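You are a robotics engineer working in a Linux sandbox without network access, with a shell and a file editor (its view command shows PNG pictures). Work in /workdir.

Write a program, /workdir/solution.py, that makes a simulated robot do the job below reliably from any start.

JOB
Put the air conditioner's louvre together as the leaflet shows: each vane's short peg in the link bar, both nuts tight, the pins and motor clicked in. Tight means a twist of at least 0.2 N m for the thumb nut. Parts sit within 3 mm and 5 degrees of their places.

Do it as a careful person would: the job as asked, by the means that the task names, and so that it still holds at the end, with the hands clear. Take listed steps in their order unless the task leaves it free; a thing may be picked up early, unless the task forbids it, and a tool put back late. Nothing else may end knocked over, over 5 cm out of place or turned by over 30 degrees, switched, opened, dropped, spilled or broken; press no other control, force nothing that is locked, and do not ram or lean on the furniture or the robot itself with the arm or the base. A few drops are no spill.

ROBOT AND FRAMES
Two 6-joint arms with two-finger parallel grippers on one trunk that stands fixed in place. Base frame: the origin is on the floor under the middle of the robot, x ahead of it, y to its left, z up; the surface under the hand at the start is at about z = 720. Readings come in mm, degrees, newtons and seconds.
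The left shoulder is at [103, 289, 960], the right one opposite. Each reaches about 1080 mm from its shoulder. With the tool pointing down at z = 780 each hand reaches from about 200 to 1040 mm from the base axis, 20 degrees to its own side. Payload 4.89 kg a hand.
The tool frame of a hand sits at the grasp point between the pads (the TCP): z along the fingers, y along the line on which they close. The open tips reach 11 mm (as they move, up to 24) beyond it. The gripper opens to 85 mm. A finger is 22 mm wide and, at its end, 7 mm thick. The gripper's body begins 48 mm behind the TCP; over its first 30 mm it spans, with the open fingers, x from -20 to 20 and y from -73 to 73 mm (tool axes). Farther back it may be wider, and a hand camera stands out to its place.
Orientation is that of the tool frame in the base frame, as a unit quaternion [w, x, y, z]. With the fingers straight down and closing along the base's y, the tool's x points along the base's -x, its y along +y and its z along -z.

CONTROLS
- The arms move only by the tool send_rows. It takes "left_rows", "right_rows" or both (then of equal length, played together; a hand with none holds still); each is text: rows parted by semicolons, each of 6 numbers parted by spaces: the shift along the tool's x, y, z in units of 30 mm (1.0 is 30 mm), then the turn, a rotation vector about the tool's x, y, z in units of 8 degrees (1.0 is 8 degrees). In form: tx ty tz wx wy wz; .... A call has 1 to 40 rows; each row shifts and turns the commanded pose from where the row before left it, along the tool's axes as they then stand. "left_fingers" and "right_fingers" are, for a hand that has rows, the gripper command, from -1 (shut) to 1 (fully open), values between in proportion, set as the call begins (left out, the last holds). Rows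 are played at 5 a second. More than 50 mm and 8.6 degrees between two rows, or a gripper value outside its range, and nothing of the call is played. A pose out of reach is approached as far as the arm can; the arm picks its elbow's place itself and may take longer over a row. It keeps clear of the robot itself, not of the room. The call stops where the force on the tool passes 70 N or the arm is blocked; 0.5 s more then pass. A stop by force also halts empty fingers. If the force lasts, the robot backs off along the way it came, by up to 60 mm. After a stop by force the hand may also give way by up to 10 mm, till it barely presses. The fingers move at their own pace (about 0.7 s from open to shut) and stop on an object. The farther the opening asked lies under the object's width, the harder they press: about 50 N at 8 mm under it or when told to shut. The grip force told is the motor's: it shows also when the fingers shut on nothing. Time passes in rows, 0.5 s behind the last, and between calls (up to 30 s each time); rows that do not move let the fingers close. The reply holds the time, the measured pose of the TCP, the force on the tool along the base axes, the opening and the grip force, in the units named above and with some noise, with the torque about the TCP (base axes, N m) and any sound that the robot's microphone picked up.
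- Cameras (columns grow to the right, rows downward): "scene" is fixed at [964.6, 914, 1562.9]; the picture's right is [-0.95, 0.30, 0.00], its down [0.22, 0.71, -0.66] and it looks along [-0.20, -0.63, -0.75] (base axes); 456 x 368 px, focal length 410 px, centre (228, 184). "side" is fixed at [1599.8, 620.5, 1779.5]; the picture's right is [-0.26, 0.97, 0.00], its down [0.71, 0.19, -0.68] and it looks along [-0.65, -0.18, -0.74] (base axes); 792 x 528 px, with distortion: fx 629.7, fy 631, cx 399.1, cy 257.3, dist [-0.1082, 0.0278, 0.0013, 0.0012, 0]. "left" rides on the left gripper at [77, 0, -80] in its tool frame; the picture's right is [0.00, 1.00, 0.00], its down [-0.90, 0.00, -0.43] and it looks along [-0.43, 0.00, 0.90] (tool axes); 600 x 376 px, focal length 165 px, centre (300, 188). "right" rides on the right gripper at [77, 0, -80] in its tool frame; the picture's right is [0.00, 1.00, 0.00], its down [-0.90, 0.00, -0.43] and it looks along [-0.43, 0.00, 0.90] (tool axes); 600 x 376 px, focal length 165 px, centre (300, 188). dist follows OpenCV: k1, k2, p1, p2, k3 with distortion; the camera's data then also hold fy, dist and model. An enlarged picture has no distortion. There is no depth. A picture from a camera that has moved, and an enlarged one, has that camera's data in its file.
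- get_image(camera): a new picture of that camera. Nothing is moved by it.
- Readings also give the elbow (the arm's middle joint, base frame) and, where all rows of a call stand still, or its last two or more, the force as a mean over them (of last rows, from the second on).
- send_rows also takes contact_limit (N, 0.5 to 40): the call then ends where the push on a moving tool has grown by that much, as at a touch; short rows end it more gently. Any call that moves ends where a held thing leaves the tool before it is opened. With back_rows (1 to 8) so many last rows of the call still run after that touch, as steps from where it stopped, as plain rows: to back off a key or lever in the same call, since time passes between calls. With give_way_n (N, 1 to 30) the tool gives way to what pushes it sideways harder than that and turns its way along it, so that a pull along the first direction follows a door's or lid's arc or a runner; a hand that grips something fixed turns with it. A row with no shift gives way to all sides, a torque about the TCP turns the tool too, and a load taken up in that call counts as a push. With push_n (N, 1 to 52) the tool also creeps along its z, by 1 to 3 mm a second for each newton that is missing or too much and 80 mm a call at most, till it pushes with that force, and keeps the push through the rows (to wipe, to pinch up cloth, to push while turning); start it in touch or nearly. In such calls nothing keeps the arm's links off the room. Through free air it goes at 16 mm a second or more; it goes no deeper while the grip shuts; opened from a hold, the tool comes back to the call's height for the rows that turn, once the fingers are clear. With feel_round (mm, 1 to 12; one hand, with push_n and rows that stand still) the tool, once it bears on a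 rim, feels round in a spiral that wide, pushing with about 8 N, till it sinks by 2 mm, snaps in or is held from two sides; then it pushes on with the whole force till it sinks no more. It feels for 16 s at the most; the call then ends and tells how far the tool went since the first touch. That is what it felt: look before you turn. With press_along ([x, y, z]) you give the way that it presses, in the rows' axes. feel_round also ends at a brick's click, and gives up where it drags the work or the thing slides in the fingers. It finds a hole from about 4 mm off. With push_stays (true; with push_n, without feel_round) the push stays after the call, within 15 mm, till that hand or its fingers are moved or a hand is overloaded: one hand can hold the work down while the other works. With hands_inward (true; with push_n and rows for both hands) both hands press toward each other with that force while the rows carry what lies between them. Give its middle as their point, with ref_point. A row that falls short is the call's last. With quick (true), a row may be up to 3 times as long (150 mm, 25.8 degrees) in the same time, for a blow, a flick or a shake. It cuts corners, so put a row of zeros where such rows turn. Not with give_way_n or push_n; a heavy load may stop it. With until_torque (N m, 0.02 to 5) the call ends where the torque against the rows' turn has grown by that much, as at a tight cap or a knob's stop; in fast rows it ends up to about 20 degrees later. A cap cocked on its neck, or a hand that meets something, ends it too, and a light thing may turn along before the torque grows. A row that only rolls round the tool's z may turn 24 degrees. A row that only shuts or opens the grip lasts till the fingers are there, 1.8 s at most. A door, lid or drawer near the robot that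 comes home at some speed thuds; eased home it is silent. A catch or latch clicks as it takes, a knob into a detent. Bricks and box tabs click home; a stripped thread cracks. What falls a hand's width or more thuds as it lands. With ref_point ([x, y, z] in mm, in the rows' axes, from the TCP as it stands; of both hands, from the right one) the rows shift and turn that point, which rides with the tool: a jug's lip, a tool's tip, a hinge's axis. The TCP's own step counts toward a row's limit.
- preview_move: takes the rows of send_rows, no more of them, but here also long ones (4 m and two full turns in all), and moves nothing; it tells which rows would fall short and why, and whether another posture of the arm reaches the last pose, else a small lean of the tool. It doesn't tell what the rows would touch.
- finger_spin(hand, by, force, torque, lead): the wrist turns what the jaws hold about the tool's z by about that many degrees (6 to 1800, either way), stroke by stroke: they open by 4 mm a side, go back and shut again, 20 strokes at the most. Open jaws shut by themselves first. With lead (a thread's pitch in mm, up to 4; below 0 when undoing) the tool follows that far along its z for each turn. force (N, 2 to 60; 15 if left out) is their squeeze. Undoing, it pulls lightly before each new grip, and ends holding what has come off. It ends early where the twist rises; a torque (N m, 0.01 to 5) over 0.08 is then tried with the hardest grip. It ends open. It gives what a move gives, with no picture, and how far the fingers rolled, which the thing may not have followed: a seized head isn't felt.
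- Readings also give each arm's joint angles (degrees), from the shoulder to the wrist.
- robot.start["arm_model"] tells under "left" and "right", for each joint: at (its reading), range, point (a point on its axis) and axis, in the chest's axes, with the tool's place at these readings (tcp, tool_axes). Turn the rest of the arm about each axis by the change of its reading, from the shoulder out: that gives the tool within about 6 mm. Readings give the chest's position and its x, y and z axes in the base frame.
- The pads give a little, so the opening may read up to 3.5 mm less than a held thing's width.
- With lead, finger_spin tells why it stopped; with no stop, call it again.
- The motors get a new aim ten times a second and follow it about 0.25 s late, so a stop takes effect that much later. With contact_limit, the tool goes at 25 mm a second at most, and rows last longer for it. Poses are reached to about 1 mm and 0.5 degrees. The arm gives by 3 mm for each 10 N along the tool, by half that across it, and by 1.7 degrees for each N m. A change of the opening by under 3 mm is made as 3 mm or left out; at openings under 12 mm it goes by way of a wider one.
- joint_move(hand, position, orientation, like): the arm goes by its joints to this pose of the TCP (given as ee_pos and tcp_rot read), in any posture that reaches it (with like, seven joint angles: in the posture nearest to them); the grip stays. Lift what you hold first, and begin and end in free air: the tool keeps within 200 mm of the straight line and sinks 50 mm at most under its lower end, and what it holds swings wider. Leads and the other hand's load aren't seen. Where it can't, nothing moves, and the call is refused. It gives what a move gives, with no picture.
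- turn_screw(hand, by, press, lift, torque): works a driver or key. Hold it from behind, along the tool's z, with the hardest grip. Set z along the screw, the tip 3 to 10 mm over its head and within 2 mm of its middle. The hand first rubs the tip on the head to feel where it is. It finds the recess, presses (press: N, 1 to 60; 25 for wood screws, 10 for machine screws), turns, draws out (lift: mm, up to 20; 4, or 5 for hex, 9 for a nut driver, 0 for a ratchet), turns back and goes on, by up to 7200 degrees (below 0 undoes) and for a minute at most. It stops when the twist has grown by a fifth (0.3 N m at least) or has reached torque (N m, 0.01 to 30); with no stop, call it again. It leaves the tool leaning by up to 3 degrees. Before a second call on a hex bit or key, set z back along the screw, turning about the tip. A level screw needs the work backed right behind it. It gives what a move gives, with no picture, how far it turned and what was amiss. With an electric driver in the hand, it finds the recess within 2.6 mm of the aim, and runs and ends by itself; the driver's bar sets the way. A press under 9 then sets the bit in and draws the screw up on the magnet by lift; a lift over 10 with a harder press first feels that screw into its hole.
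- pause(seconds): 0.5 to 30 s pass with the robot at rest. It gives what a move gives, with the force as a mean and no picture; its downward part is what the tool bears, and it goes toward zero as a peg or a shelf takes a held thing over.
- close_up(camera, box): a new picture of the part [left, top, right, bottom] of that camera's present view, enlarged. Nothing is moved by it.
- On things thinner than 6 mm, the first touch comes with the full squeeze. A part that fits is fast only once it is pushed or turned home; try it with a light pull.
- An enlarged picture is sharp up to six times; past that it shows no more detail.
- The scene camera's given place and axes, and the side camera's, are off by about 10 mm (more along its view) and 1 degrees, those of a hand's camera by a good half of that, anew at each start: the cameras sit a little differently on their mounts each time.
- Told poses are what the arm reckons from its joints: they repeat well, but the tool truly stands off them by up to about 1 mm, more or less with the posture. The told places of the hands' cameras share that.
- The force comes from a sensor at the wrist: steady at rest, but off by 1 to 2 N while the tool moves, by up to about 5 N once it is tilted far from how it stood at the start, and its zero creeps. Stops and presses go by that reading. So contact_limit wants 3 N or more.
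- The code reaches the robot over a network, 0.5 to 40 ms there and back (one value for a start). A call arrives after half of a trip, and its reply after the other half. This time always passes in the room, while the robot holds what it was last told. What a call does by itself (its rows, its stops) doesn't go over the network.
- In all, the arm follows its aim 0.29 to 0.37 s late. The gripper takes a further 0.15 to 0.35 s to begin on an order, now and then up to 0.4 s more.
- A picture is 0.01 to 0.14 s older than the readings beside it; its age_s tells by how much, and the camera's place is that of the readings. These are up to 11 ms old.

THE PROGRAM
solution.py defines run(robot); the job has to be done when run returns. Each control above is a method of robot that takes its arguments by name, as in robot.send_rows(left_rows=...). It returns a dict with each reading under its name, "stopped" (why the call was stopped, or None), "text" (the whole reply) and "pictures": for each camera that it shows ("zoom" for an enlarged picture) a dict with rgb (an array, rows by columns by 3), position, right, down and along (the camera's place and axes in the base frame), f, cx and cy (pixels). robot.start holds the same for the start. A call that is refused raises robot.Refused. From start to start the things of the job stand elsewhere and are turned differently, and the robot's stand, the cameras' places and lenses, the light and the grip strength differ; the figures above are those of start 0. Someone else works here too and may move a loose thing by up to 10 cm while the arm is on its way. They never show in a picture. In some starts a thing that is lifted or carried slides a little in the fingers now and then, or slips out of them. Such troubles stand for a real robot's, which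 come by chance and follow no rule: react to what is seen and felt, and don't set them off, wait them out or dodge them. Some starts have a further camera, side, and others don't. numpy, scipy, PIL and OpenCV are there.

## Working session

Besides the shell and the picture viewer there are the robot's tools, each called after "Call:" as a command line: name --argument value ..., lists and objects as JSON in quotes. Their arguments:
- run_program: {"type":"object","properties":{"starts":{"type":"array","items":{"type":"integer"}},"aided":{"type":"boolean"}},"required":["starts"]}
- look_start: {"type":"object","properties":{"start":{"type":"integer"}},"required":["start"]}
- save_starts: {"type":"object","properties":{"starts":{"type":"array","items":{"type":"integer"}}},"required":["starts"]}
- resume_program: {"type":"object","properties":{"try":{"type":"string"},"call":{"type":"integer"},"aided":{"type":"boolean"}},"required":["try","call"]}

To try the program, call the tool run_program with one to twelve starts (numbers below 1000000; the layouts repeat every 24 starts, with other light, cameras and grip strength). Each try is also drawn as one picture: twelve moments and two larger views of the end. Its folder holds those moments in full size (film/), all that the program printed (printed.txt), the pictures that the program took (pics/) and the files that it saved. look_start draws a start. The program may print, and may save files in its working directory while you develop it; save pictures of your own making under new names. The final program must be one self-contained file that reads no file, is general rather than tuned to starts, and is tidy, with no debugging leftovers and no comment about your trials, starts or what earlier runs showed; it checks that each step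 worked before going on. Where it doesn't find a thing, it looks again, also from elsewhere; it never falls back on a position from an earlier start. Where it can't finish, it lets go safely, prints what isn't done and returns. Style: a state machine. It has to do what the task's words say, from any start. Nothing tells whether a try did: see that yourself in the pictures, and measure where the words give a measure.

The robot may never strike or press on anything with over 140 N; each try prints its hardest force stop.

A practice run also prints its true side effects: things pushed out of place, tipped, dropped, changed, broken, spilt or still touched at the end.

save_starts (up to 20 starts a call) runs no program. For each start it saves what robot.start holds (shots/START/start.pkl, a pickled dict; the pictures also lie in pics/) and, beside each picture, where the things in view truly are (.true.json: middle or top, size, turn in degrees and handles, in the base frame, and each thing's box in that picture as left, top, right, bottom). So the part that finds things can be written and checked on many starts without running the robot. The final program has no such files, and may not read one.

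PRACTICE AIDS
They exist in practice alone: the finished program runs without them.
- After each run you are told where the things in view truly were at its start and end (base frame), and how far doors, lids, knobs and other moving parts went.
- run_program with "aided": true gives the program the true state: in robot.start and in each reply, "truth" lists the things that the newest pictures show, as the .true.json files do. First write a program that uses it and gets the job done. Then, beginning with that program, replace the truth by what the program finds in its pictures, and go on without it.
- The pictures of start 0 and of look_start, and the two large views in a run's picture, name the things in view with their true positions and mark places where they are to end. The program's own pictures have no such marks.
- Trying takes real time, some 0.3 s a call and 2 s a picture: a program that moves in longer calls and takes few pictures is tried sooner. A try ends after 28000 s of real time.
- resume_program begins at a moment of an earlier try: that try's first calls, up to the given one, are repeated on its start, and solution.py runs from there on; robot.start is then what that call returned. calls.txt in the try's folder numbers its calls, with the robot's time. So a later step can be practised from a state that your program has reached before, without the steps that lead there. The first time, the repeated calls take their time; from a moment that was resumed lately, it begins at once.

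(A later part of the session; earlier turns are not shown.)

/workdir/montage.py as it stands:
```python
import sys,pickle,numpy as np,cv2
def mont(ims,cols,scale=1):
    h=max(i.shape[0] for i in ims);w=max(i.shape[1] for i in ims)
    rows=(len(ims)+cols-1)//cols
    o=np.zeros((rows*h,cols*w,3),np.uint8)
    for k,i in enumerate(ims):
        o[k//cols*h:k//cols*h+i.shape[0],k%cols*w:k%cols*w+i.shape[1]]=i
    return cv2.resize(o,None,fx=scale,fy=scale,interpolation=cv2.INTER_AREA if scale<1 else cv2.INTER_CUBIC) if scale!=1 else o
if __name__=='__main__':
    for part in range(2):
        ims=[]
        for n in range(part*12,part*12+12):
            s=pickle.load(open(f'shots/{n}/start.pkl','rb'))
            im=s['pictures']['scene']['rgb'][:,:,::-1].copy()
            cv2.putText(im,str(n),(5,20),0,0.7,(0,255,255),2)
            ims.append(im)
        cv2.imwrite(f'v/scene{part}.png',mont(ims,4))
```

View /workdir/v/a.png

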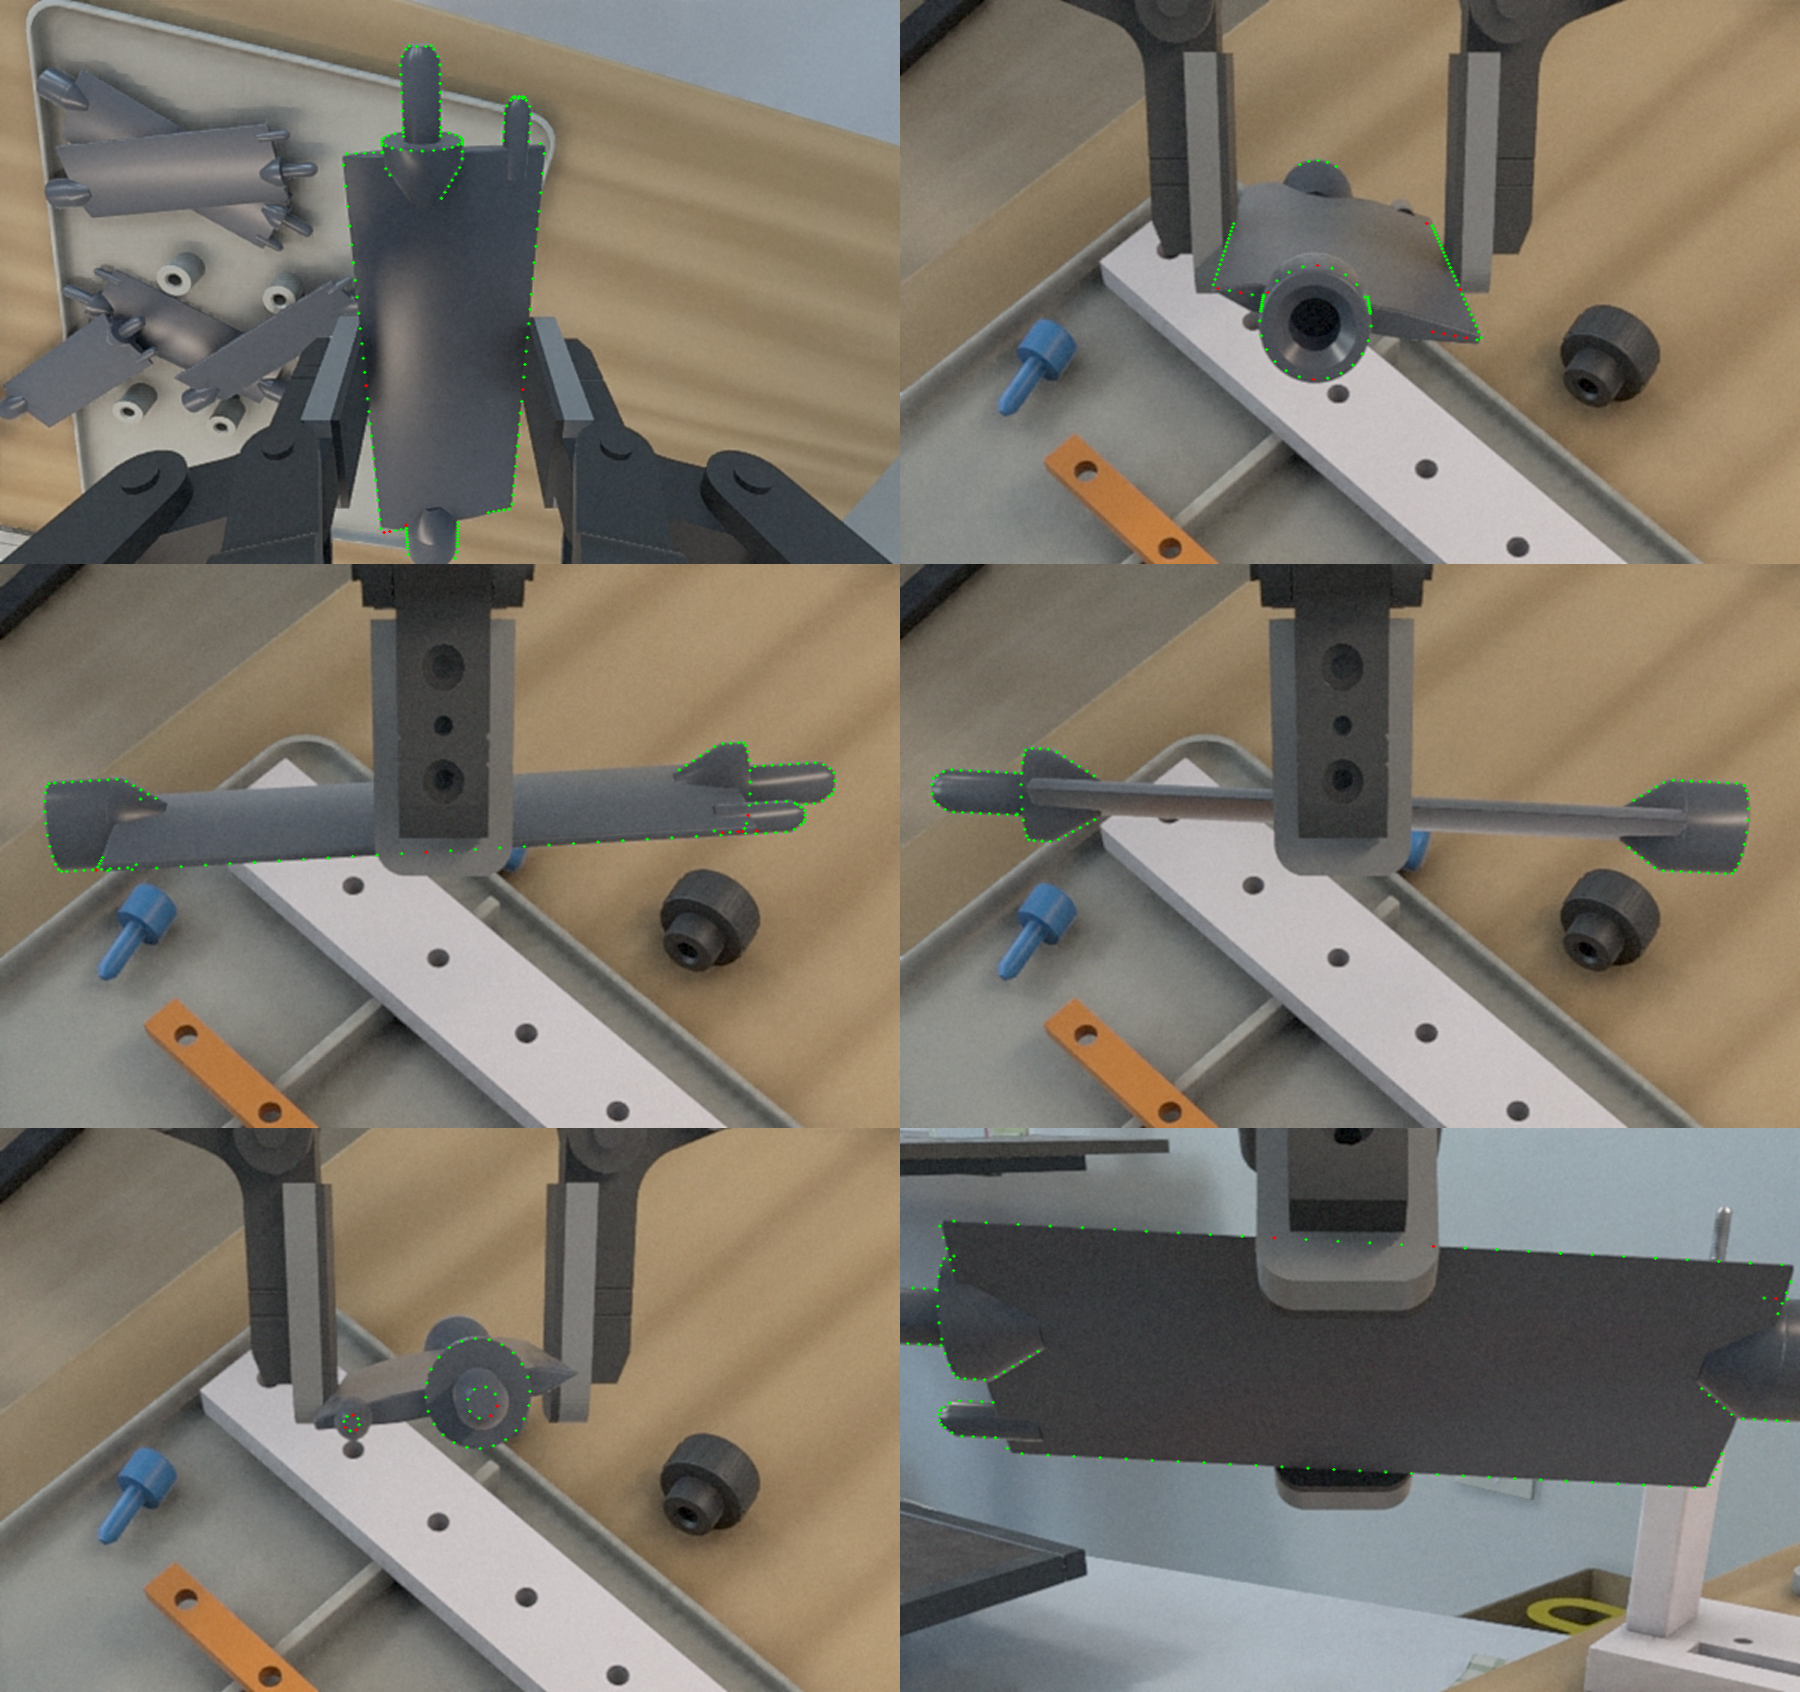

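```bash
cd /workdir; ls; ls dev src runs; cat src/10_geometry.py src/20_shape.py src/30_view.py
```

```text
dev
m.py
montage.py
pics
runs
shots
solution.py
src
start0
v
dev:
base.py
cal1.py
cal2.py
cal3.py
cal4.py
cal5.py
cal_start0.pkl
e1.py
e2.py
e3.py
e4.py
e5.py
lib0.py
v1.py
v2.py

runs:
003_start0
004_start0
005_start0
006_start0
007_start0
008_start0

src:
10_geometry.py
20_shape.py
30_view.py


# ---------------------------------------------------------------- geometry

EX, EY, EZ = np.eye(3)


def unit(v):
    v = np.asarray(v, float)
    return v / np.maximum(np.linalg.norm(v, axis=-1, keepdims=True), 1e-12)


def turn(axis, degrees):
    return Rotation.from_rotvec(unit(axis) * np.radians(degrees)).as_matrix()


def heading(degrees):
    return np.array([np.cos(np.radians(degrees)), np.sin(np.radians(degrees)), 0.0])


def bearing(v):
    return float(np.degrees(np.arctan2(v[1], v[0])))


def angle_between(a, b):
    return float(np.degrees(np.arccos(np.clip(unit(a) @ unit(b), -1, 1))))


def axes_from(z, y):
    """The rotation whose z axis is z and whose y axis is as near to y as can be."""
    z = unit(z)
    x = np.cross(y, z)
    if np.linalg.norm(x) < 1e-6:
        x = np.cross(np.roll(z, 1) + EX, z)
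    x = unit(x)
    return np.column_stack([x, np.cross(z, x), z])


class Pose:
    """A rigid transform: position p in mm and rotation matrix R."""

    def __init__(self, p=(0, 0, 0), R=None):
        self.p = np.array(p, float)
        self.R = np.eye(3) if R is None else np.array(R, float)

    x = property(lambda self: self.R[:, 0])
    y = property(lambda self: self.R[:, 1])
    z = property(lambda self: self.R[:, 2])

    def __matmul__(self, other):
        return Pose(self(other.p), self.R @ other.R)

    def __call__(self, points):
        return np.asarray(points, float) @ self.R.T + self.p

    def local(self, points):
        return (np.asarray(points, float) - self.p) @ self.R

    def inverse(self):
        return Pose(-self.p @ self.R, self.R.T)

    def shifted(self, by):
        return Pose(self.p + by, self.R)

    def nudged(self, twist):
        """Shifted and turned along its own axes (mm, radians)."""
        return self @ Pose(twist[:3], Rotation.from_rotvec(twist[3:]).as_matrix())

    def twist_to(self, other):
        step = self.inverse() @ other
        return np.r_[step.p, Rotation.from_matrix(step.R).as_rotvec()]

    def gap_to(self, other):
        """Distance in mm and angle in degrees."""
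        twist = self.twist_to(other)
        return np.linalg.norm(twist[:3]), np.degrees(np.linalg.norm(twist[3:]))

    def toward(self, other, share):
        return self.nudged(self.twist_to(other) * share)


def pointing_down(position, camera_bearing):
    """A tool pose with the fingers straight down and the camera toward that bearing."""
    return Pose(position, axes_from(-EZ, heading(camera_bearing - 90)))


# ---------------------------------------------------------------- shapes

def spread(a, b, step):
    """Shares from 0 to 1 that sample the way from a to b about every step."""
    count = max(1, int(round(np.linalg.norm(np.subtract(b, a)) / step)))
    return (np.arange(count) + 0.5) / count


class Shape:
    """A rigid thing as edges that a camera can see and as solids that hide and obstruct.

    An edge sample has a place, a direction, the normals of its two faces and a shade:
    the direction toward its darker side where that is known, else zero."""

    def __init__(self):
        self.edges = np.zeros((0, 5, 3))
        self.rounds = np.zeros((0, 6))      # centre x, y, z, radius, slope, side
        self.boxes = np.zeros((0, 2, 3))    # middle, half size
        self.rods = np.zeros((0, 5))        # middle x, y, z, radius, half length

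    def add_edges(self, *columns):
        columns = np.broadcast_arrays(*(np.asarray(c, float) for c in columns))
        self.edges = np.concatenate([self.edges, np.stack(columns, 1)])

    def line(self, a, b, face, other_face, step, shade=(0, 0, 0)):
        a, b = np.array(a, float), np.array(b, float)
        places = a + np.outer(spread(a, b, step), b - a)
        self.add_edges(places, unit(b - a), face, other_face, shade)

    def ring(self, centre, radius, up, count=24, hole=False):
        """The rim of a flat face that looks along up * z, or of a hole in that face."""
        angles = (np.arange(count) + 0.5) * 2 * np.pi / count
        out = np.column_stack([np.cos(angles), np.sin(angles), 0 * angles])
        self.add_edges(np.add(centre, radius * out), np.cross(EZ, out), up * EZ,
                       up * EZ if hole else out, -out * hole)

    def solid(self, low, high):
        low, high = np.array(low, float), np.array(high, float)
        self.boxes = np.concatenate([self.boxes, [[(low + high) / 2, (high - low) / 2]]])

    def block(self, low, high, step, bottom=True):
        self.solid(low, high)
        ends = np.array([low, high], float)
        for along in range(3):
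            i, j = (along + 1) % 3, (along + 2) % 3
            for side_i, side_j in itertools.product((0, 1), repeat=2):
                a, b = ends.copy()
                a[i] = b[i] = ends[side_i, i]
                a[j] = b[j] = ends[side_j, j]
                if bottom or b[2] > ends[0, 2]:
                    self.line(a, b, np.eye(3)[i] * (2 * side_i - 1), np.eye(3)[j] * (2 * side_j - 1), step)

    def lathe(self, profile, step, at=(0, 0), solid=True):
        """A turned surface round the z axis through at; the profile is pairs of z and radius."""
        for (z0, r0), (z1, r1) in zip(profile, profile[1:]):
            for share, side in itertools.product(spread([z0, r0], [z1, r1], step), (-1, 1)):
                row = [*at, z0 + share * (z1 - z0), r0 + share * (r1 - r0), (r1 - r0) / (z1 - z0), side]
                self.rounds = np.vstack([self.rounds, row])
            if solid:
                self.rods = np.vstack([self.rods, [*at, (z0 + z1) / 2, min(r0, r1), abs(z1 - z0) / 2]])

    def outline(self, eye):
        """Places, directions and shades of all samples, and which of them face the eye."""
        places, directions, face, other_face, shades = self.edges.transpose(1, 0, 2)
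        sight = unit(eye - places)
        facing = np.maximum((sight * face).sum(1), (sight * other_face).sum(1)) > 0.08
        centres, (radii, slopes, sides) = self.rounds[:, :3], self.rounds[:, 3:].T
        to_eye = eye - centres
        cosine = (radii + slopes * to_eye[:, 2]) / np.maximum(np.hypot(to_eye[:, 0], to_eye[:, 1]), 1e-6)
        angles = np.arctan2(to_eye[:, 1], to_eye[:, 0]) + sides * np.arccos(np.clip(cosine, -1, 1))
        out = np.column_stack([np.cos(angles), np.sin(angles), 0 * angles])
        return (np.vstack([places, centres + radii[:, None] * out]),
                np.vstack([directions, unit(EZ + slopes[:, None] * out)]),
                np.vstack([shades, 0 * out]),
                np.r_[facing, np.abs(cosine) < 0.95])

    def hides(self, eye, points, swell):
        """Which points lie behind the solids, when these are grown by swell mm."""
        rays = points - eye
        rays = np.where(np.abs(rays) < 1e-9, 1e-9, rays)[:, None]
        middle, half = self.boxes[:, 0] - eye, np.maximum(self.boxes[:, 1] + swell, 0)
        a, b = (middle - half) / rays, (middle + half) / rays
        enter, leave = np.minimum(a, b).max(2), np.maximum(a, b).min(2)
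        hidden = (np.maximum(enter, 0) < np.minimum(leave, 1)).any(1)
        middle, radii, half = self.rods[:, :3] - eye, self.rods[:, 3] + swell, self.rods[:, 4] + swell
        a, b = (middle[:, 2] - half) / rays[..., 2], (middle[:, 2] + half) / rays[..., 2]
        flat = (rays[..., :2] ** 2).sum(2)
        nearest = (rays[..., :2] * middle[:, :2]).sum(2) / flat
        chord = np.sqrt(np.maximum(nearest ** 2 - ((middle[:, :2] ** 2).sum(1) - radii ** 2) / flat, 0))
        enter = np.maximum(np.minimum(a, b), nearest - chord)
        leave = np.minimum(np.maximum(a, b), nearest + chord)
        return hidden | (np.maximum(enter, 0) < np.minimum(leave, 1)).any(1)

    def distance(self, points):
        """Signed distance from each point to the nearest solid."""
        points = points[:, None]
        in_box = np.abs(points - self.boxes[:, 0]) - self.boxes[:, 1]
        to_rod = points - self.rods[:, :3]
        in_rod = np.stack([np.hypot(to_rod[..., 0], to_rod[..., 1]), np.abs(to_rod[..., 2])], 2) - self.rods[:, 3:]
        each = [np.linalg.norm(np.maximum(d, 0), axis=2) + np.minimum(d.max(2), 0) for d in (in_box, in_rod)]
        return np.hstack(each).min(1)


# ---------------------------------------------------------------- pictures and edge fitting

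class View:
    """A picture with its pinhole camera; the camera's axes are right, down and along."""

    def __init__(self, picture, camera, screens=()):
        self.rgb = np.asarray(picture["rgb"], np.float32)
        self.camera = camera
        self.f = picture["f"]
        self.centre = np.array([picture["cx"], picture["cy"]]) - 0.5
        self.screens = list(screens)        # (shape, pose) of what may stand in the way
        self.smooth = cv2.GaussianBlur(self.rgb, (0, 0), 0.7)

    def project(self, points):
        seen = self.camera.local(points)
        return self.centre + self.f * seen[..., :2] / np.maximum(seen[..., 2:], 1e-3)

    def rays(self, pixels):
        flat = (np.asarray(pixels, float) - self.centre) / self.f
        return np.concatenate([flat, np.ones_like(flat[..., :1])], -1) @ self.camera.R.T

    def on_level(self, pixels, z):
        rays = self.rays(pixels)
        return self.camera.p + rays * (z - self.camera.p[2]) / np.minimum(rays[..., 2:], -1e-3)

    def shows(self, points, border=3):
        pixels = self.project(points)
        size = np.array(self.rgb.shape[1::-1])
        seen = np.all((pixels > border) & (pixels < size - 1 - border), axis=1)
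        for shape, pose in self.screens:
            seen[seen] = ~shape.hides(pose.local(self.camera.p), pose.local(points[seen]), 0.6)
        return seen

    def outline(self, shape, pose):
        """The visible edge samples: places, the directions across them, and their shades (-1, 0, 1)."""
        eye = pose.local(self.camera.p)
        places, directions, shades, seen = shape.outline(eye)
        across = np.cross(directions, unit(places - eye))
        seen &= np.linalg.norm(across, axis=1) > 0.15
        seen[seen] = ~shape.hides(eye, places[seen], -0.25)
        seen[seen] = self.shows(pose(places[seen]))
        across = unit(across[seen])
        return pose(places[seen]), across @ pose.R.T, np.sign((across * shades[seen]).sum(1))

    def contrast_across(self, places, across, shades, reach):
        """Edge strength on a line across each sample, a pixel a step, and the mm that a step stands for."""
        pixels = self.project(places)
        normals = unit((across @ self.camera.R)[:, :2])
        per_pixel = 1 / ((self.project(places + across * 0.01) - pixels) * normals).sum(1) * 0.01
        half = int(np.clip(np.ceil(reach / np.median(per_pixel)), 2, 60))
        line = pixels[:, None] + np.arange(-half - 2, half + 3)[:, None] * normals[:, None]
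        along = normals[:, None, ::-1] * [1, -1]
        colours = sum(cv2.remap(self.smooth, (line + side * along).astype(np.float32), None, cv2.INTER_LINEAR,
                                borderMode=cv2.BORDER_REPLICATE) for side in (-1.2, 0, 1.2)) / 3
        slopes = (colours[:, 2:] - colours[:, :-2]) / 2
        strength = np.sqrt((slopes ** 2).mean(2)) / (colours.mean((1, 2))[:, None] + 25)
        strength[shades[:, None] * slopes.sum(2) > 0] = 0
        return strength, per_pixel

    def match(self, shape, pose, reach):
        """For each visible sample the edge that it most likely belongs to, within reach mm.

        Rows hold the place, the direction across, the offset along it in mm, the mm a pixel
        and how clear the edge is (0 to 1)."""
        places, across, shades = self.outline(shape, pose)
        if len(places) == 0:
            return np.zeros((0, 9))
        strength, per_pixel = self.contrast_across(places, across, shades, reach)
        before, peak, after = strength[:, :-2], strength[:, 1:-1], strength[:, 2:]
        half = peak.shape[1] // 2
        steps = np.arange(-half, half + 1)
        appeal = np.sqrt(peak) * ((peak >= before) & (peak > after)) * np.exp(-(steps / half) ** 2)
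        rows, best = np.arange(len(places)), appeal.argmax(1)
        before, peak, after = before[rows, best], peak[rows, best], after[rows, best]
        fraction = np.clip((after - before) / np.maximum(4 * peak - 2 * (before + after), 1e-9), -0.5, 0.5)
        clear = np.clip((peak - FAINT_EDGE) / (CLEAR_EDGE - FAINT_EDGE), 0, 1) * (appeal[rows, best] > 0)
        return np.column_stack([places, across, (steps[best] + fraction) * per_pixel, per_pixel, clear])


def twist_slopes(matches, pose):
    """How far each matched sample moves across its edge for a twist of the pose."""
    places, across = pose.local(matches[:, :3]), matches[:, 3:6] @ pose.R
    return np.hstack([across, np.cross(places, across)])


def robust_step(slopes, matches, reach, pull, stiffness):
    """Least squares that disregards stray matches and is drawn toward pull; gives step and information."""
    offsets, per_pixel, clear = matches[:, 6:].T
    step = np.zeros(slopes.shape[1])
    for tolerance in (1.0, 0.6, 0.4, 0.3):
        scale = np.maximum(reach * tolerance, per_pixel * 0.8)
        weights = clear / (1 + ((offsets - slopes @ step) / scale) ** 2) ** 2 / (per_pixel ** 2 + 0.04)
        information = slopes.T @ (slopes * weights[:, None]) + stiffness
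        step = np.linalg.solve(information, slopes.T @ (weights * offsets) + stiffness @ pull)
    return step, information


def support(matches, tolerance=0.35):
    """The share of the samples that have an edge right where they are."""
    if len(matches) < 12:
        return 0.0
    offsets, per_pixel, clear = matches[:, 6:].T
    return float(np.mean(np.sqrt(clear) * (np.abs(offsets) < tolerance + 0.8 * per_pixel)))


def fit(shape, start, views, reaches, slack):
    """The pose near start at which the shape's edges lie on those of the views, and its support.

    The slack tells how far start may be off: mm along and degrees about the shape's own axes."""
    stiffness = np.diag(1 / np.r_[slack[:3], np.radians(slack[3:])] ** 2)
    pose = start
    for reach in reaches:
        matches = np.vstack([view.match(shape, pose, reach) for view in views])
        step, _ = robust_step(twist_slopes(matches, pose), matches, reach, pose.twist_to(start), stiffness)
        pose = pose.nudged(step)
    return pose, support(np.vstack([view.match(shape, pose, 0.5) for view in views]))
```

```bash
cd /workdir; cat dev/lib0.py dev/base.py dev/cal5.py m.py
```

```text
import numpy as np, pickle, cv2, time
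from scipy.spatial.transform import Rotation as Rot
np.set_printoptions(precision=2,suppress=True,linewidth=160)
def unit(v):
    v=np.asarray(v,float); return v/np.linalg.norm(v)
def q2R(q): return Rot.from_quat([q[1],q[2],q[3],q[0]]).as_matrix()
def R2q(R):
    q=Rot.from_matrix(R).as_quat(); return [q[3],q[0],q[1],q[2]]
def rot(axis,deg): return Rot.from_rotvec(unit(axis)*np.radians(deg)).as_matrix()
def frame_zy(z,y):
    z=unit(z); y=np.asarray(y,float); y=unit(y-z*(y@z)); return np.column_stack([np.cross(y,z),y,z])
def down(yaw): return rot([0,0,1],yaw)@np.diag([-1.,1,-1])
CAM_P=np.array([77.,0,-80]); CAM_R=np.array([[0,1,0],[-0.9027,0,-0.4302],[-0.4302,0,0.9027]]).T
class Dev:
    def __init__(s,robot):
        s.r=robot; s.last=robot.start; s.log=[]
    def pose(s,h): return np.array(s.last[h+'_ee_pos'],float),q2R(s.last[h+'_tcp_rot'])
    def call(s,name,**k):
        r=getattr(s.r,name)(**k)
        if 'left_ee_pos' in r: s.last=r
        return r
    def rows(s,p0,R0,p1,R1,step=45,turn=8):
        rv=Rot.from_matrix(R0.T@R1).as_rotvec()
        n=max(1,int(np.ceil(max(np.linalg.norm(p1-p0)/step,np.degrees(np.linalg.norm(rv))/turn))))
        out=[];R=R0;dR=Rot.from_rotvec(rv/n).as_matrix()
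        for i in range(n):
            out.append(list(R.T@(p1-p0)/n/30)+list(np.degrees(rv/n)/8)); R=R@dR
        return out
    def move(s,h,p,R,step=45,turn=8,fingers=None,**k):
        p0,R0=s.pose(h); rows=s.rows(p0,R0,np.asarray(p,float),R,step,turn)
        for i in range(0,len(rows),40):
            a={h+'_rows':';'.join(' '.join('%.5f'%x for x in r) for r in rows[i:i+40])}
            if fingers is not None: a[h+'_fingers']=fingers
            r=s.call('send_rows',**a,**k)
        pp,RR=s.pose(h)
        print('move',h,'err',pp-p,np.degrees(Rot.from_matrix(RR@R.T).as_rotvec()),r['stopped'],np.array(r[h+'_joint angles']))
        return r
    def look(s,h,target,along,right,dist):
        along=unit(along); right=np.asarray(right,float); right=unit(right-along*(right@along))
        C=np.column_stack([right,np.cross(along,right),along]); R=C@CAM_R.T
        return np.asarray(target)-along*dist-R@CAM_P,R
    def zoom(s,h,u,v,z):
        w,hh=600/z/2,376/z/2
        return s.r.close_up(camera=h,box=[u-w,v-hh,u+w,v+hh])['pictures']['zoom']
LIM=np.array([[-170,170],[-95,112],[2,164],[-66,273],[-170,170],[-175,175]],float)
def ik(h,p,R):
    p=np.asarray(p,float)-[60,0,960]
    if h=='left':
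        M=np.diag([1.,-1,1]); p=M@p; R=M@R@M
    p=p+[0,420,0]; z=R[:,2]; W=p-242*z; r=np.hypot(W[0],W[1]); out=[]
    if r<134: return out
    for q1 in (np.arctan2(W[1],W[0])-np.arcsin(134/r),np.arctan2(W[1],W[0])-np.pi+np.arcsin(134/r)):
        n=np.array([-np.sin(q1),np.cos(q1),0]); f=np.array([np.cos(q1),np.sin(q1),0])
        for sg in (1,-1):
            q5=sg*np.arccos(np.clip(z@n,-1,1))
            if abs(np.sin(q5))<1e-6: continue
            u=np.cross(z,n)/np.sin(q5)
            th=np.arctan2(-u[2],u@f); K=W-100*u; a,b=K@f,K[2]
            c=(a*a+b*b-425**2-392**2)/(2*425*392)
            if abs(c)>1: continue
            q3=np.arccos(c); q2=np.arctan2(a,b)-np.arctan2(392*np.sin(q3),425+392*c)
            q4=q2+q3-th
            x0=-u; y0=np.cross(z,x0); q6=np.arctan2(R[:,0]@y0,R[:,0]@x0)
            q=np.degrees([q1,q2,q3,q4,q5,q6]); q=(q+180)%360-180
            if q[3]<-70: q[3]+=360
            if h=='left': q[5]=q[5]
            if np.all(q>=LIM[:,0])&np.all(q<=LIM[:,1]): out.append(q)
    return out
def proj(p,X):
    d=np.asarray(X,float)-p['position']; z=d@p['along']
    return np.stack([p['cx']+p['f']*(d@p['right'])/z,p['cy']+p['f']*(d@p['down'])/z],-1)
def camof(d,h):
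    p,R=d.pose(h); C=R@CAM_R
    return dict(position=p+R@CAM_P,right=C[:,0],down=C[:,1],along=C[:,2],f=165.2,cx=300,cy=188)
def zoomat(d,h,X,z):
    u,v=proj(camof(d,h),X); return d.zoom(h,float(u),float(v),z)
def lookat(d,h,X,yaw,elev,dist,z,up=0.0,safe=None):
    # camera looks along heading yaw, elev degrees below horizontal; target is "up" degrees above the optical axis
    hd=np.array([np.cos(np.radians(yaw)),np.sin(np.radians(yaw)),0]); right=np.cross(hd,[0,0,1])
    e=np.radians(elev); a=hd*np.cos(e)-np.array([0,0,1])*np.sin(e)
    e2=np.radians(elev+up); a2=hd*np.cos(e2)-np.array([0,0,1])*np.sin(e2)
    C=np.column_stack([right,np.cross(a2,right),a2]); R=C@CAM_R.T
    p=np.asarray(X)-a*dist-R@CAM_P
    print('look',X,'tcp',p,ik(h,p,R)[:1])
    if safe:
        p0,R0=d.pose(h); d.move(h,[p0[0],p0[1],safe],R0); d.move(h,[p[0],p[1],safe],R)
    d.move(h,p,R)
    return zoomat(d,h,X,z)
def fk(h,q):
    q1,q2,q3,q4,q5,q6=np.radians(q)
    n=np.array([-np.sin(q1),np.cos(q1),0]); f=np.array([np.cos(q1),np.sin(q1),0]); up=np.array([0,0,1.])
    th=q2+q3-q4; u=f*np.cos(th)-up*np.sin(th)
    W=134*n+425*(f*np.sin(q2)+up*np.cos(q2))+392*(f*np.sin(q2+q3)+up*np.cos(q2+q3))+100*u
    z=np.cos(q5)*n-np.sin(q5)*np.cross(u,n); x0=-u; y0=np.cross(z,x0)
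    x=x0*np.cos(q6)+y0*np.sin(q6); R=np.column_stack([x,np.cross(z,x),z]); p=W+242*z-[0,420,0]
    if h=='left':
        M=np.diag([1.,-1,1]); p=M@p; R=M@R@M
    return p+[60,0,960],R
class Dev2(Dev):
    def __init__(s,robot):
        Dev.__init__(s,robot); s.aim={h:s.pose(h) for h in('left','right')}
    def q(s,h): return np.delete(np.array(s.last[h+'_joint angles']),2)
    def play(s,h,poses,fingers=None,still=1,**k):
        rows=[];p0,R0=s.aim[h]
        for p,R in poses:
            rows.append(list(R0.T@(p-p0)/30)+list(np.degrees(Rot.from_matrix(R0.T@R).as_rotvec())/8)); p0,R0=p,R
        rows+=[[0]*6]*still
        for i in range(0,len(rows),40):
            a={h+'_rows':';'.join(' '.join('%.6f'%x for x in r) for r in rows[i:i+40])}
            if fingers is not None: a[h+'_fingers']=fingers
            r=s.call('send_rows',**a,**k)
            if r['stopped']: break
        pp,RR=s.pose(h); s.aim[h]=(p0,R0)
        e=pp-p0; er=np.degrees(Rot.from_matrix(RR@R0.T).as_rotvec())
        if r['stopped'] or np.linalg.norm(e)>0.6 or np.linalg.norm(er)>0.3:
            print('  dev',h,p0,e,er,r['stopped'],r[h+'_ft_force'])
            if r['stopped'] or np.linalg.norm(r[h+'_ft_force'])<4: s.aim[h]=(pp,RR)
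        return r
    def line(s,h,p,R=None,step=40,turn=7,**k):
        p0,R0=s.aim[h]; p=np.asarray(p,float); R=R0 if R is None else R
        rv=Rot.from_matrix(R0.T@R).as_rotvec()
        n=max(1,int(np.ceil(max(np.linalg.norm(p-p0)/step,np.degrees(np.linalg.norm(rv))/turn))))
        return s.play(h,[(p0+(p-p0)*t,R0@Rot.from_rotvec(rv*t).as_matrix()) for t in np.arange(1,n+1)/n],**k)
    def swing(s,h,p,R,**k):
        qs=[q for q in ik(h,p,R) if q[4]>0 and abs(q[0])<120]
        if not qs: print('NO IK',h,p); return None
        q0=min(ik(h,*s.aim[h]),key=lambda q:np.abs(q-s.q(h)).max()); q1=min(qs,key=lambda q:np.abs(q-q0).max())
        n=1
        while True:
            P=[fk(h,q0+(q1-q0)*t) for t in np.arange(n+1)/n]
            if all(np.linalg.norm(a[0]-b[0])<45 and np.degrees(Rot.from_matrix(a[1].T@b[1]).magnitude())<8 for a,b in zip(P,P[1:])): break
            n+=1
        return s.play(h,P[1:],**k)
    def move(s,h,p,R,**k): return s.swing(h,np.asarray(p,float),R,**k)
    def zoom(s,h,u,v,z):
        w,hh=600/z/2,376/z/2; u=np.clip(u,w,600-w); v=np.clip(v,hh,376-hh)
        return s.r.close_up(camera=h,box=[float(x) for x in (u-w,v-hh,u+w,v+hh)])['pictures']['zoom']
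    def grip(s,h,w,n=5): return s.play(h,[],fingers=float(np.clip(w/42.5-1,-1,1)),still=n)
def viewpose(X,yaw,elev,dist,up=0.0):
    hd=np.array([np.cos(np.radians(yaw)),np.sin(np.radians(yaw)),0]); right=np.cross(hd,[0,0,1])
    e=np.radians(elev); a=hd*np.cos(e)-np.array([0,0,1])*np.sin(e)
    e2=np.radians(elev+up); a2=hd*np.cos(e2)-np.array([0,0,1])*np.sin(e2)
    C=np.column_stack([right,np.cross(a2,right),a2]); R=C@CAM_R.T
    return np.asarray(X)-a*dist-R@CAM_P,R
import itertools,pickle,sys,glob,time,numpy as np,cv2
from scipy.spatial.transform import Rotation
np.set_printoptions(precision=2,suppress=True,linewidth=170)
FAINT_EDGE,CLEAR_EDGE=0.008,0.04
for f in ('10_geometry','20_shape','30_view'): exec(open(f'/workdir/src/{f}.py').read())
def told(p):
    U,_,Vt=np.linalg.svd(np.column_stack([p['right'],p['down'],p['along']])); return Pose(p['position'],U@Vt)
def draw(v,items,scale=2,g=0.7):
    im=(255*(v.rgb[:,:,::-1]/255.)**g).astype(np.uint8); im=cv2.resize(im,None,fx=scale,fy=scale,interpolation=cv2.INTER_CUBIC)
    for shape,pose in items:
        m=v.match(shape,pose,0.5)
        for r in m:
            u=(v.project(r[:3])+0.5)*scale-0.5
            ok=r[8]>0.1 and abs(r[6])<0.35+0.8*r[7]
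            cv2.circle(im,tuple(int(x) for x in np.round(u*8)),8,(0,255,0) if ok else (0,0,255),-1,cv2.LINE_AA,3)
    return im
sys.path.insert(0,'/workdir'); from montage import mont
def joint_fit(make,par,free,poses,obs,cal,reaches,fitcal=True,pose_slack=None,perview=0):
    """obs: list of (view, hand, told pose, [object keys]); make(par)->dict of shapes"""
    hands=sorted(cal); keys=sorted(poses); nf=len(free)
    pv=[np.zeros(6) for _ in obs]
    N=nf+6*len(hands)+6*len(keys)+(6*len(obs) if perview else 0)
    for reach in reaches:
        S=make(par); Sd=[make({**par,k:par[k]+0.01}) for k in free]
        JJ=[];MM=[]
        for oi,(v,h,t,ks) in enumerate(obs):
            v.camera=(t@cal[h]).nudged(pv[oi])
            for k in ks:
                sh=S[k.split('#')[0]]; m=v.match(sh,poses[k],reach)
                if not len(m): continue
                J=np.zeros((len(m),N)); eye=poses[k].local(v.camera.p)
                P0=sh.outline(eye)[0]; idx=np.linalg.norm(poses[k].local(m[:,:3])[:,None]-P0,axis=2).argmin(1)
                for i,sd in enumerate(Sd):
                    P1=sd[k.split('#')[0]].outline(eye)[0]
                    if len(P1)==len(P0): J[:,i]=(((P1-P0)[idx]@poses[k].R.T)*m[:,3:6]).sum(1)/0.01
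                o=nf+6*hands.index(h); J[:,o:o+6]=-twist_slopes(m,v.camera)
                if perview: o=nf+6*len(hands)+6*len(keys)+6*oi; J[:,o:o+6]=-twist_slopes(m,v.camera)
                o=nf+6*len(hands)+6*keys.index(k); J[:,o:o+6]=twist_slopes(m,poses[k])
                JJ.append(J);MM.append(m)
        J=np.vstack(JJ);M=np.vstack(MM)
        sg=[1.0]*nf+([10]*3+[.03]*3 if fitcal else [1e-4]*3+[1e-7]*3)*len(hands)+(pose_slack or [10]*3+[.1]*3)*len(keys)
        pull=np.zeros(N)
        if perview: sg+=[perview*.1]*3*len(obs)*2; sg=np.array(sg); sg[N-6*len(obs):]=np.tile([perview*.1]*3+[perview*1e-4]*3,len(obs)); pull[N-6*len(obs):]=-np.concatenate(pv)
        st,info=robust_step(J,M,reach,pull,np.diag(1/np.array(sg)**2))
        par={**par,**{k:par[k]+st[i] for i,k in enumerate(free)}}
        for i,h in enumerate(hands): cal[h]=cal[h].nudged(st[nf+6*i:nf+6*i+6])
        for i,k in enumerate(keys): poses[k]=poses[k].nudged(st[nf+6*len(hands)+6*i:][:6])
        if perview:
            for i in range(len(obs)): pv[i]=pv[i]+st[nf+6*len(hands)+6*len(keys)+6*i:][:6]
    print('support',support(M),'mad',np.median(np.abs(M[M[:,8]>.5,6])))
    sd=np.sqrt(np.diag(np.linalg.inv(info)))
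    print({k:'%.2f+-%.2f'%(par[k],sd[i]) for i,k in enumerate(free)})
    for h in hands: tw=Pose().twist_to(cal[h]); print(h,tw[:3],np.degrees(tw[3:]))
    for k in keys: print(k,poses[k].p,Rotation.from_matrix(poses[k].R).as_euler('ZYX',degrees=True))
    if perview:
        for i in range(len(obs)): print(obs[i][1],pv[i][:3],np.degrees(pv[i][3:]))
    return par
exec(open('/workdir/dev/base.py').read())
D=pickle.load(open('/workdir/runs/007_start0/grip0.pkl','rb'))
CAM=Pose([76.7,0,-79.7],Rotation.from_rotvec([-19.95,-19.95,88.38],degrees=True).as_matrix())
cal=dict(left=Pose().nudged(np.r_[-0.84,4.62,2.26,np.radians([0.09,0.53,-0.55])]),right=Pose().nudged(np.r_[-0.25,-0.03,6.21,np.radians([-0.45,0.58,0.19])]))
def pads(p,w,tip):
    s=Shape(); X=p['X']; base=tip-p['len']; 
    for g in(-1,1):
        yi=g*(w/2+p['gap']); yo=g*(w/2+p['T']); ym=g*(w/2+p['skin'])
        s.line([X,ym,base+1],[X,ym,tip-5],EX,EX,2.03,-g*EY)
        s.line([X,yo,base+1],[X,yo,tip-5],EX,EX,2.03)
        s.line([-X,yi,base+1],[-X,yi,tip-5],-g*EY,-g*EY,2.03,g*EY)
        s.line([-X+5,yi,tip],[X-5,yi,tip],EZ,-g*EY,1.03,g*EY)
        s.line([X,ym+g*.5,base],[X,yo-g*.5,base],EX,EX,.73,-EZ)
        s.line([X-p['r'],yi+g,tip-1.5],[X-p['r'],yo-g,tip-1.5],EX,EX,.73,-EZ)
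        s.line([-X,yi+g*.3,base],[-X,yi+g*1.3,base],EX,EX,.33,EZ)
    return s
def make(p): return {k:pads(p,w+p['w'+k],p['tip'+k]) for k,w in (('85',85.2),('39',38.8),('14',13.6),('0',0.))}
par=dict(X=11,len=37.5,gap=0,T=7,skin=1.2,r=1,tip85=11.5,tip39=23.2,tip14=24.5,tip0=24,w85=0,w39=0,w14=0,w0=0)
obs=[]
for i in (0,1,3,4,7,9,11):
    d=D[i]; k=str(min((85,39,14,0),key=lambda w:abs(w-d['w']['left'])))
    obs.append((View(d['pic'],CAM),d['h'],CAM,[k]))
poses={k:Pose() for k in('85','39','14')}
fix=[1e-4]*3+[1e-7]*3
par=joint_fit(make,par,['len','T','skin','r','tip85','tip39','tip14','w39','w14','X'],poses,obs,cal,[1.5,1,1,.7,.5,.5,.5],fitcal=False,pose_slack=fix)
par=joint_fit(make,par,['len','T','skin','r','tip39','tip14','w39','w14','X'],poses,obs,cal,[1,.7,.5,.5,.5,.3,.3,.3,.3],fitcal=True,pose_slack=fix)
S=make(par)
for v,h,t,k in obs: v.camera=t@cal[h]
cv2.imwrite('/workdir/v/a.png',mont([draw(o[0],[(S[o[3][0]],Pose())],1.5) for o in [obs[i] for i in (0,3,4,5)]],2))
# rigidity over postures
D=pickle.load(open('/workdir/runs/006_start0/cal0.pkl','rb'))
for d in D[::3]:
    v=View(d['pic'],CAM@cal[d['h']]); m=v.match(S['85'],Pose(),.6); m=m[m[:,8]>.5]
    if len(m)>10:
        J=twist_slopes(m,v.camera)[:,:2]; print(d['h'],len(m),np.linalg.lstsq(J,m[:,6],rcond=None)[0],d['w'])
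import sys,glob
from montage import *
run=sorted(glob.glob('runs/*'))[-1] if sys.argv[1]=='-' else sys.argv[1]
fs=[f for f in sorted(glob.glob(run+'/pics/*.png')) if '/000_' not in f]
sel=eval('fs['+sys.argv[2]+']') if len(sys.argv)>2 and ':' in sys.argv[2] else ([fs[int(i)] for i in sys.argv[2].split(',')] if len(sys.argv)>2 else fs)
g=float(sys.argv[5]) if len(sys.argv)>5 else 0.7
ims=[]
for f in sel:
    im=(255*(cv2.imread(f)/255.)**g).astype(np.uint8); cv2.putText(im,f.split('/')[-1][:-4],(5,15),0,0.5,(0,255,255),1); ims.append(im)
print(len(fs))
cv2.imwrite('v/a.png',mont(ims,int(sys.argv[3]) if len(sys.argv)>3 else 3,float(sys.argv[4]) if len(sys.argv)>4 else 1))
```

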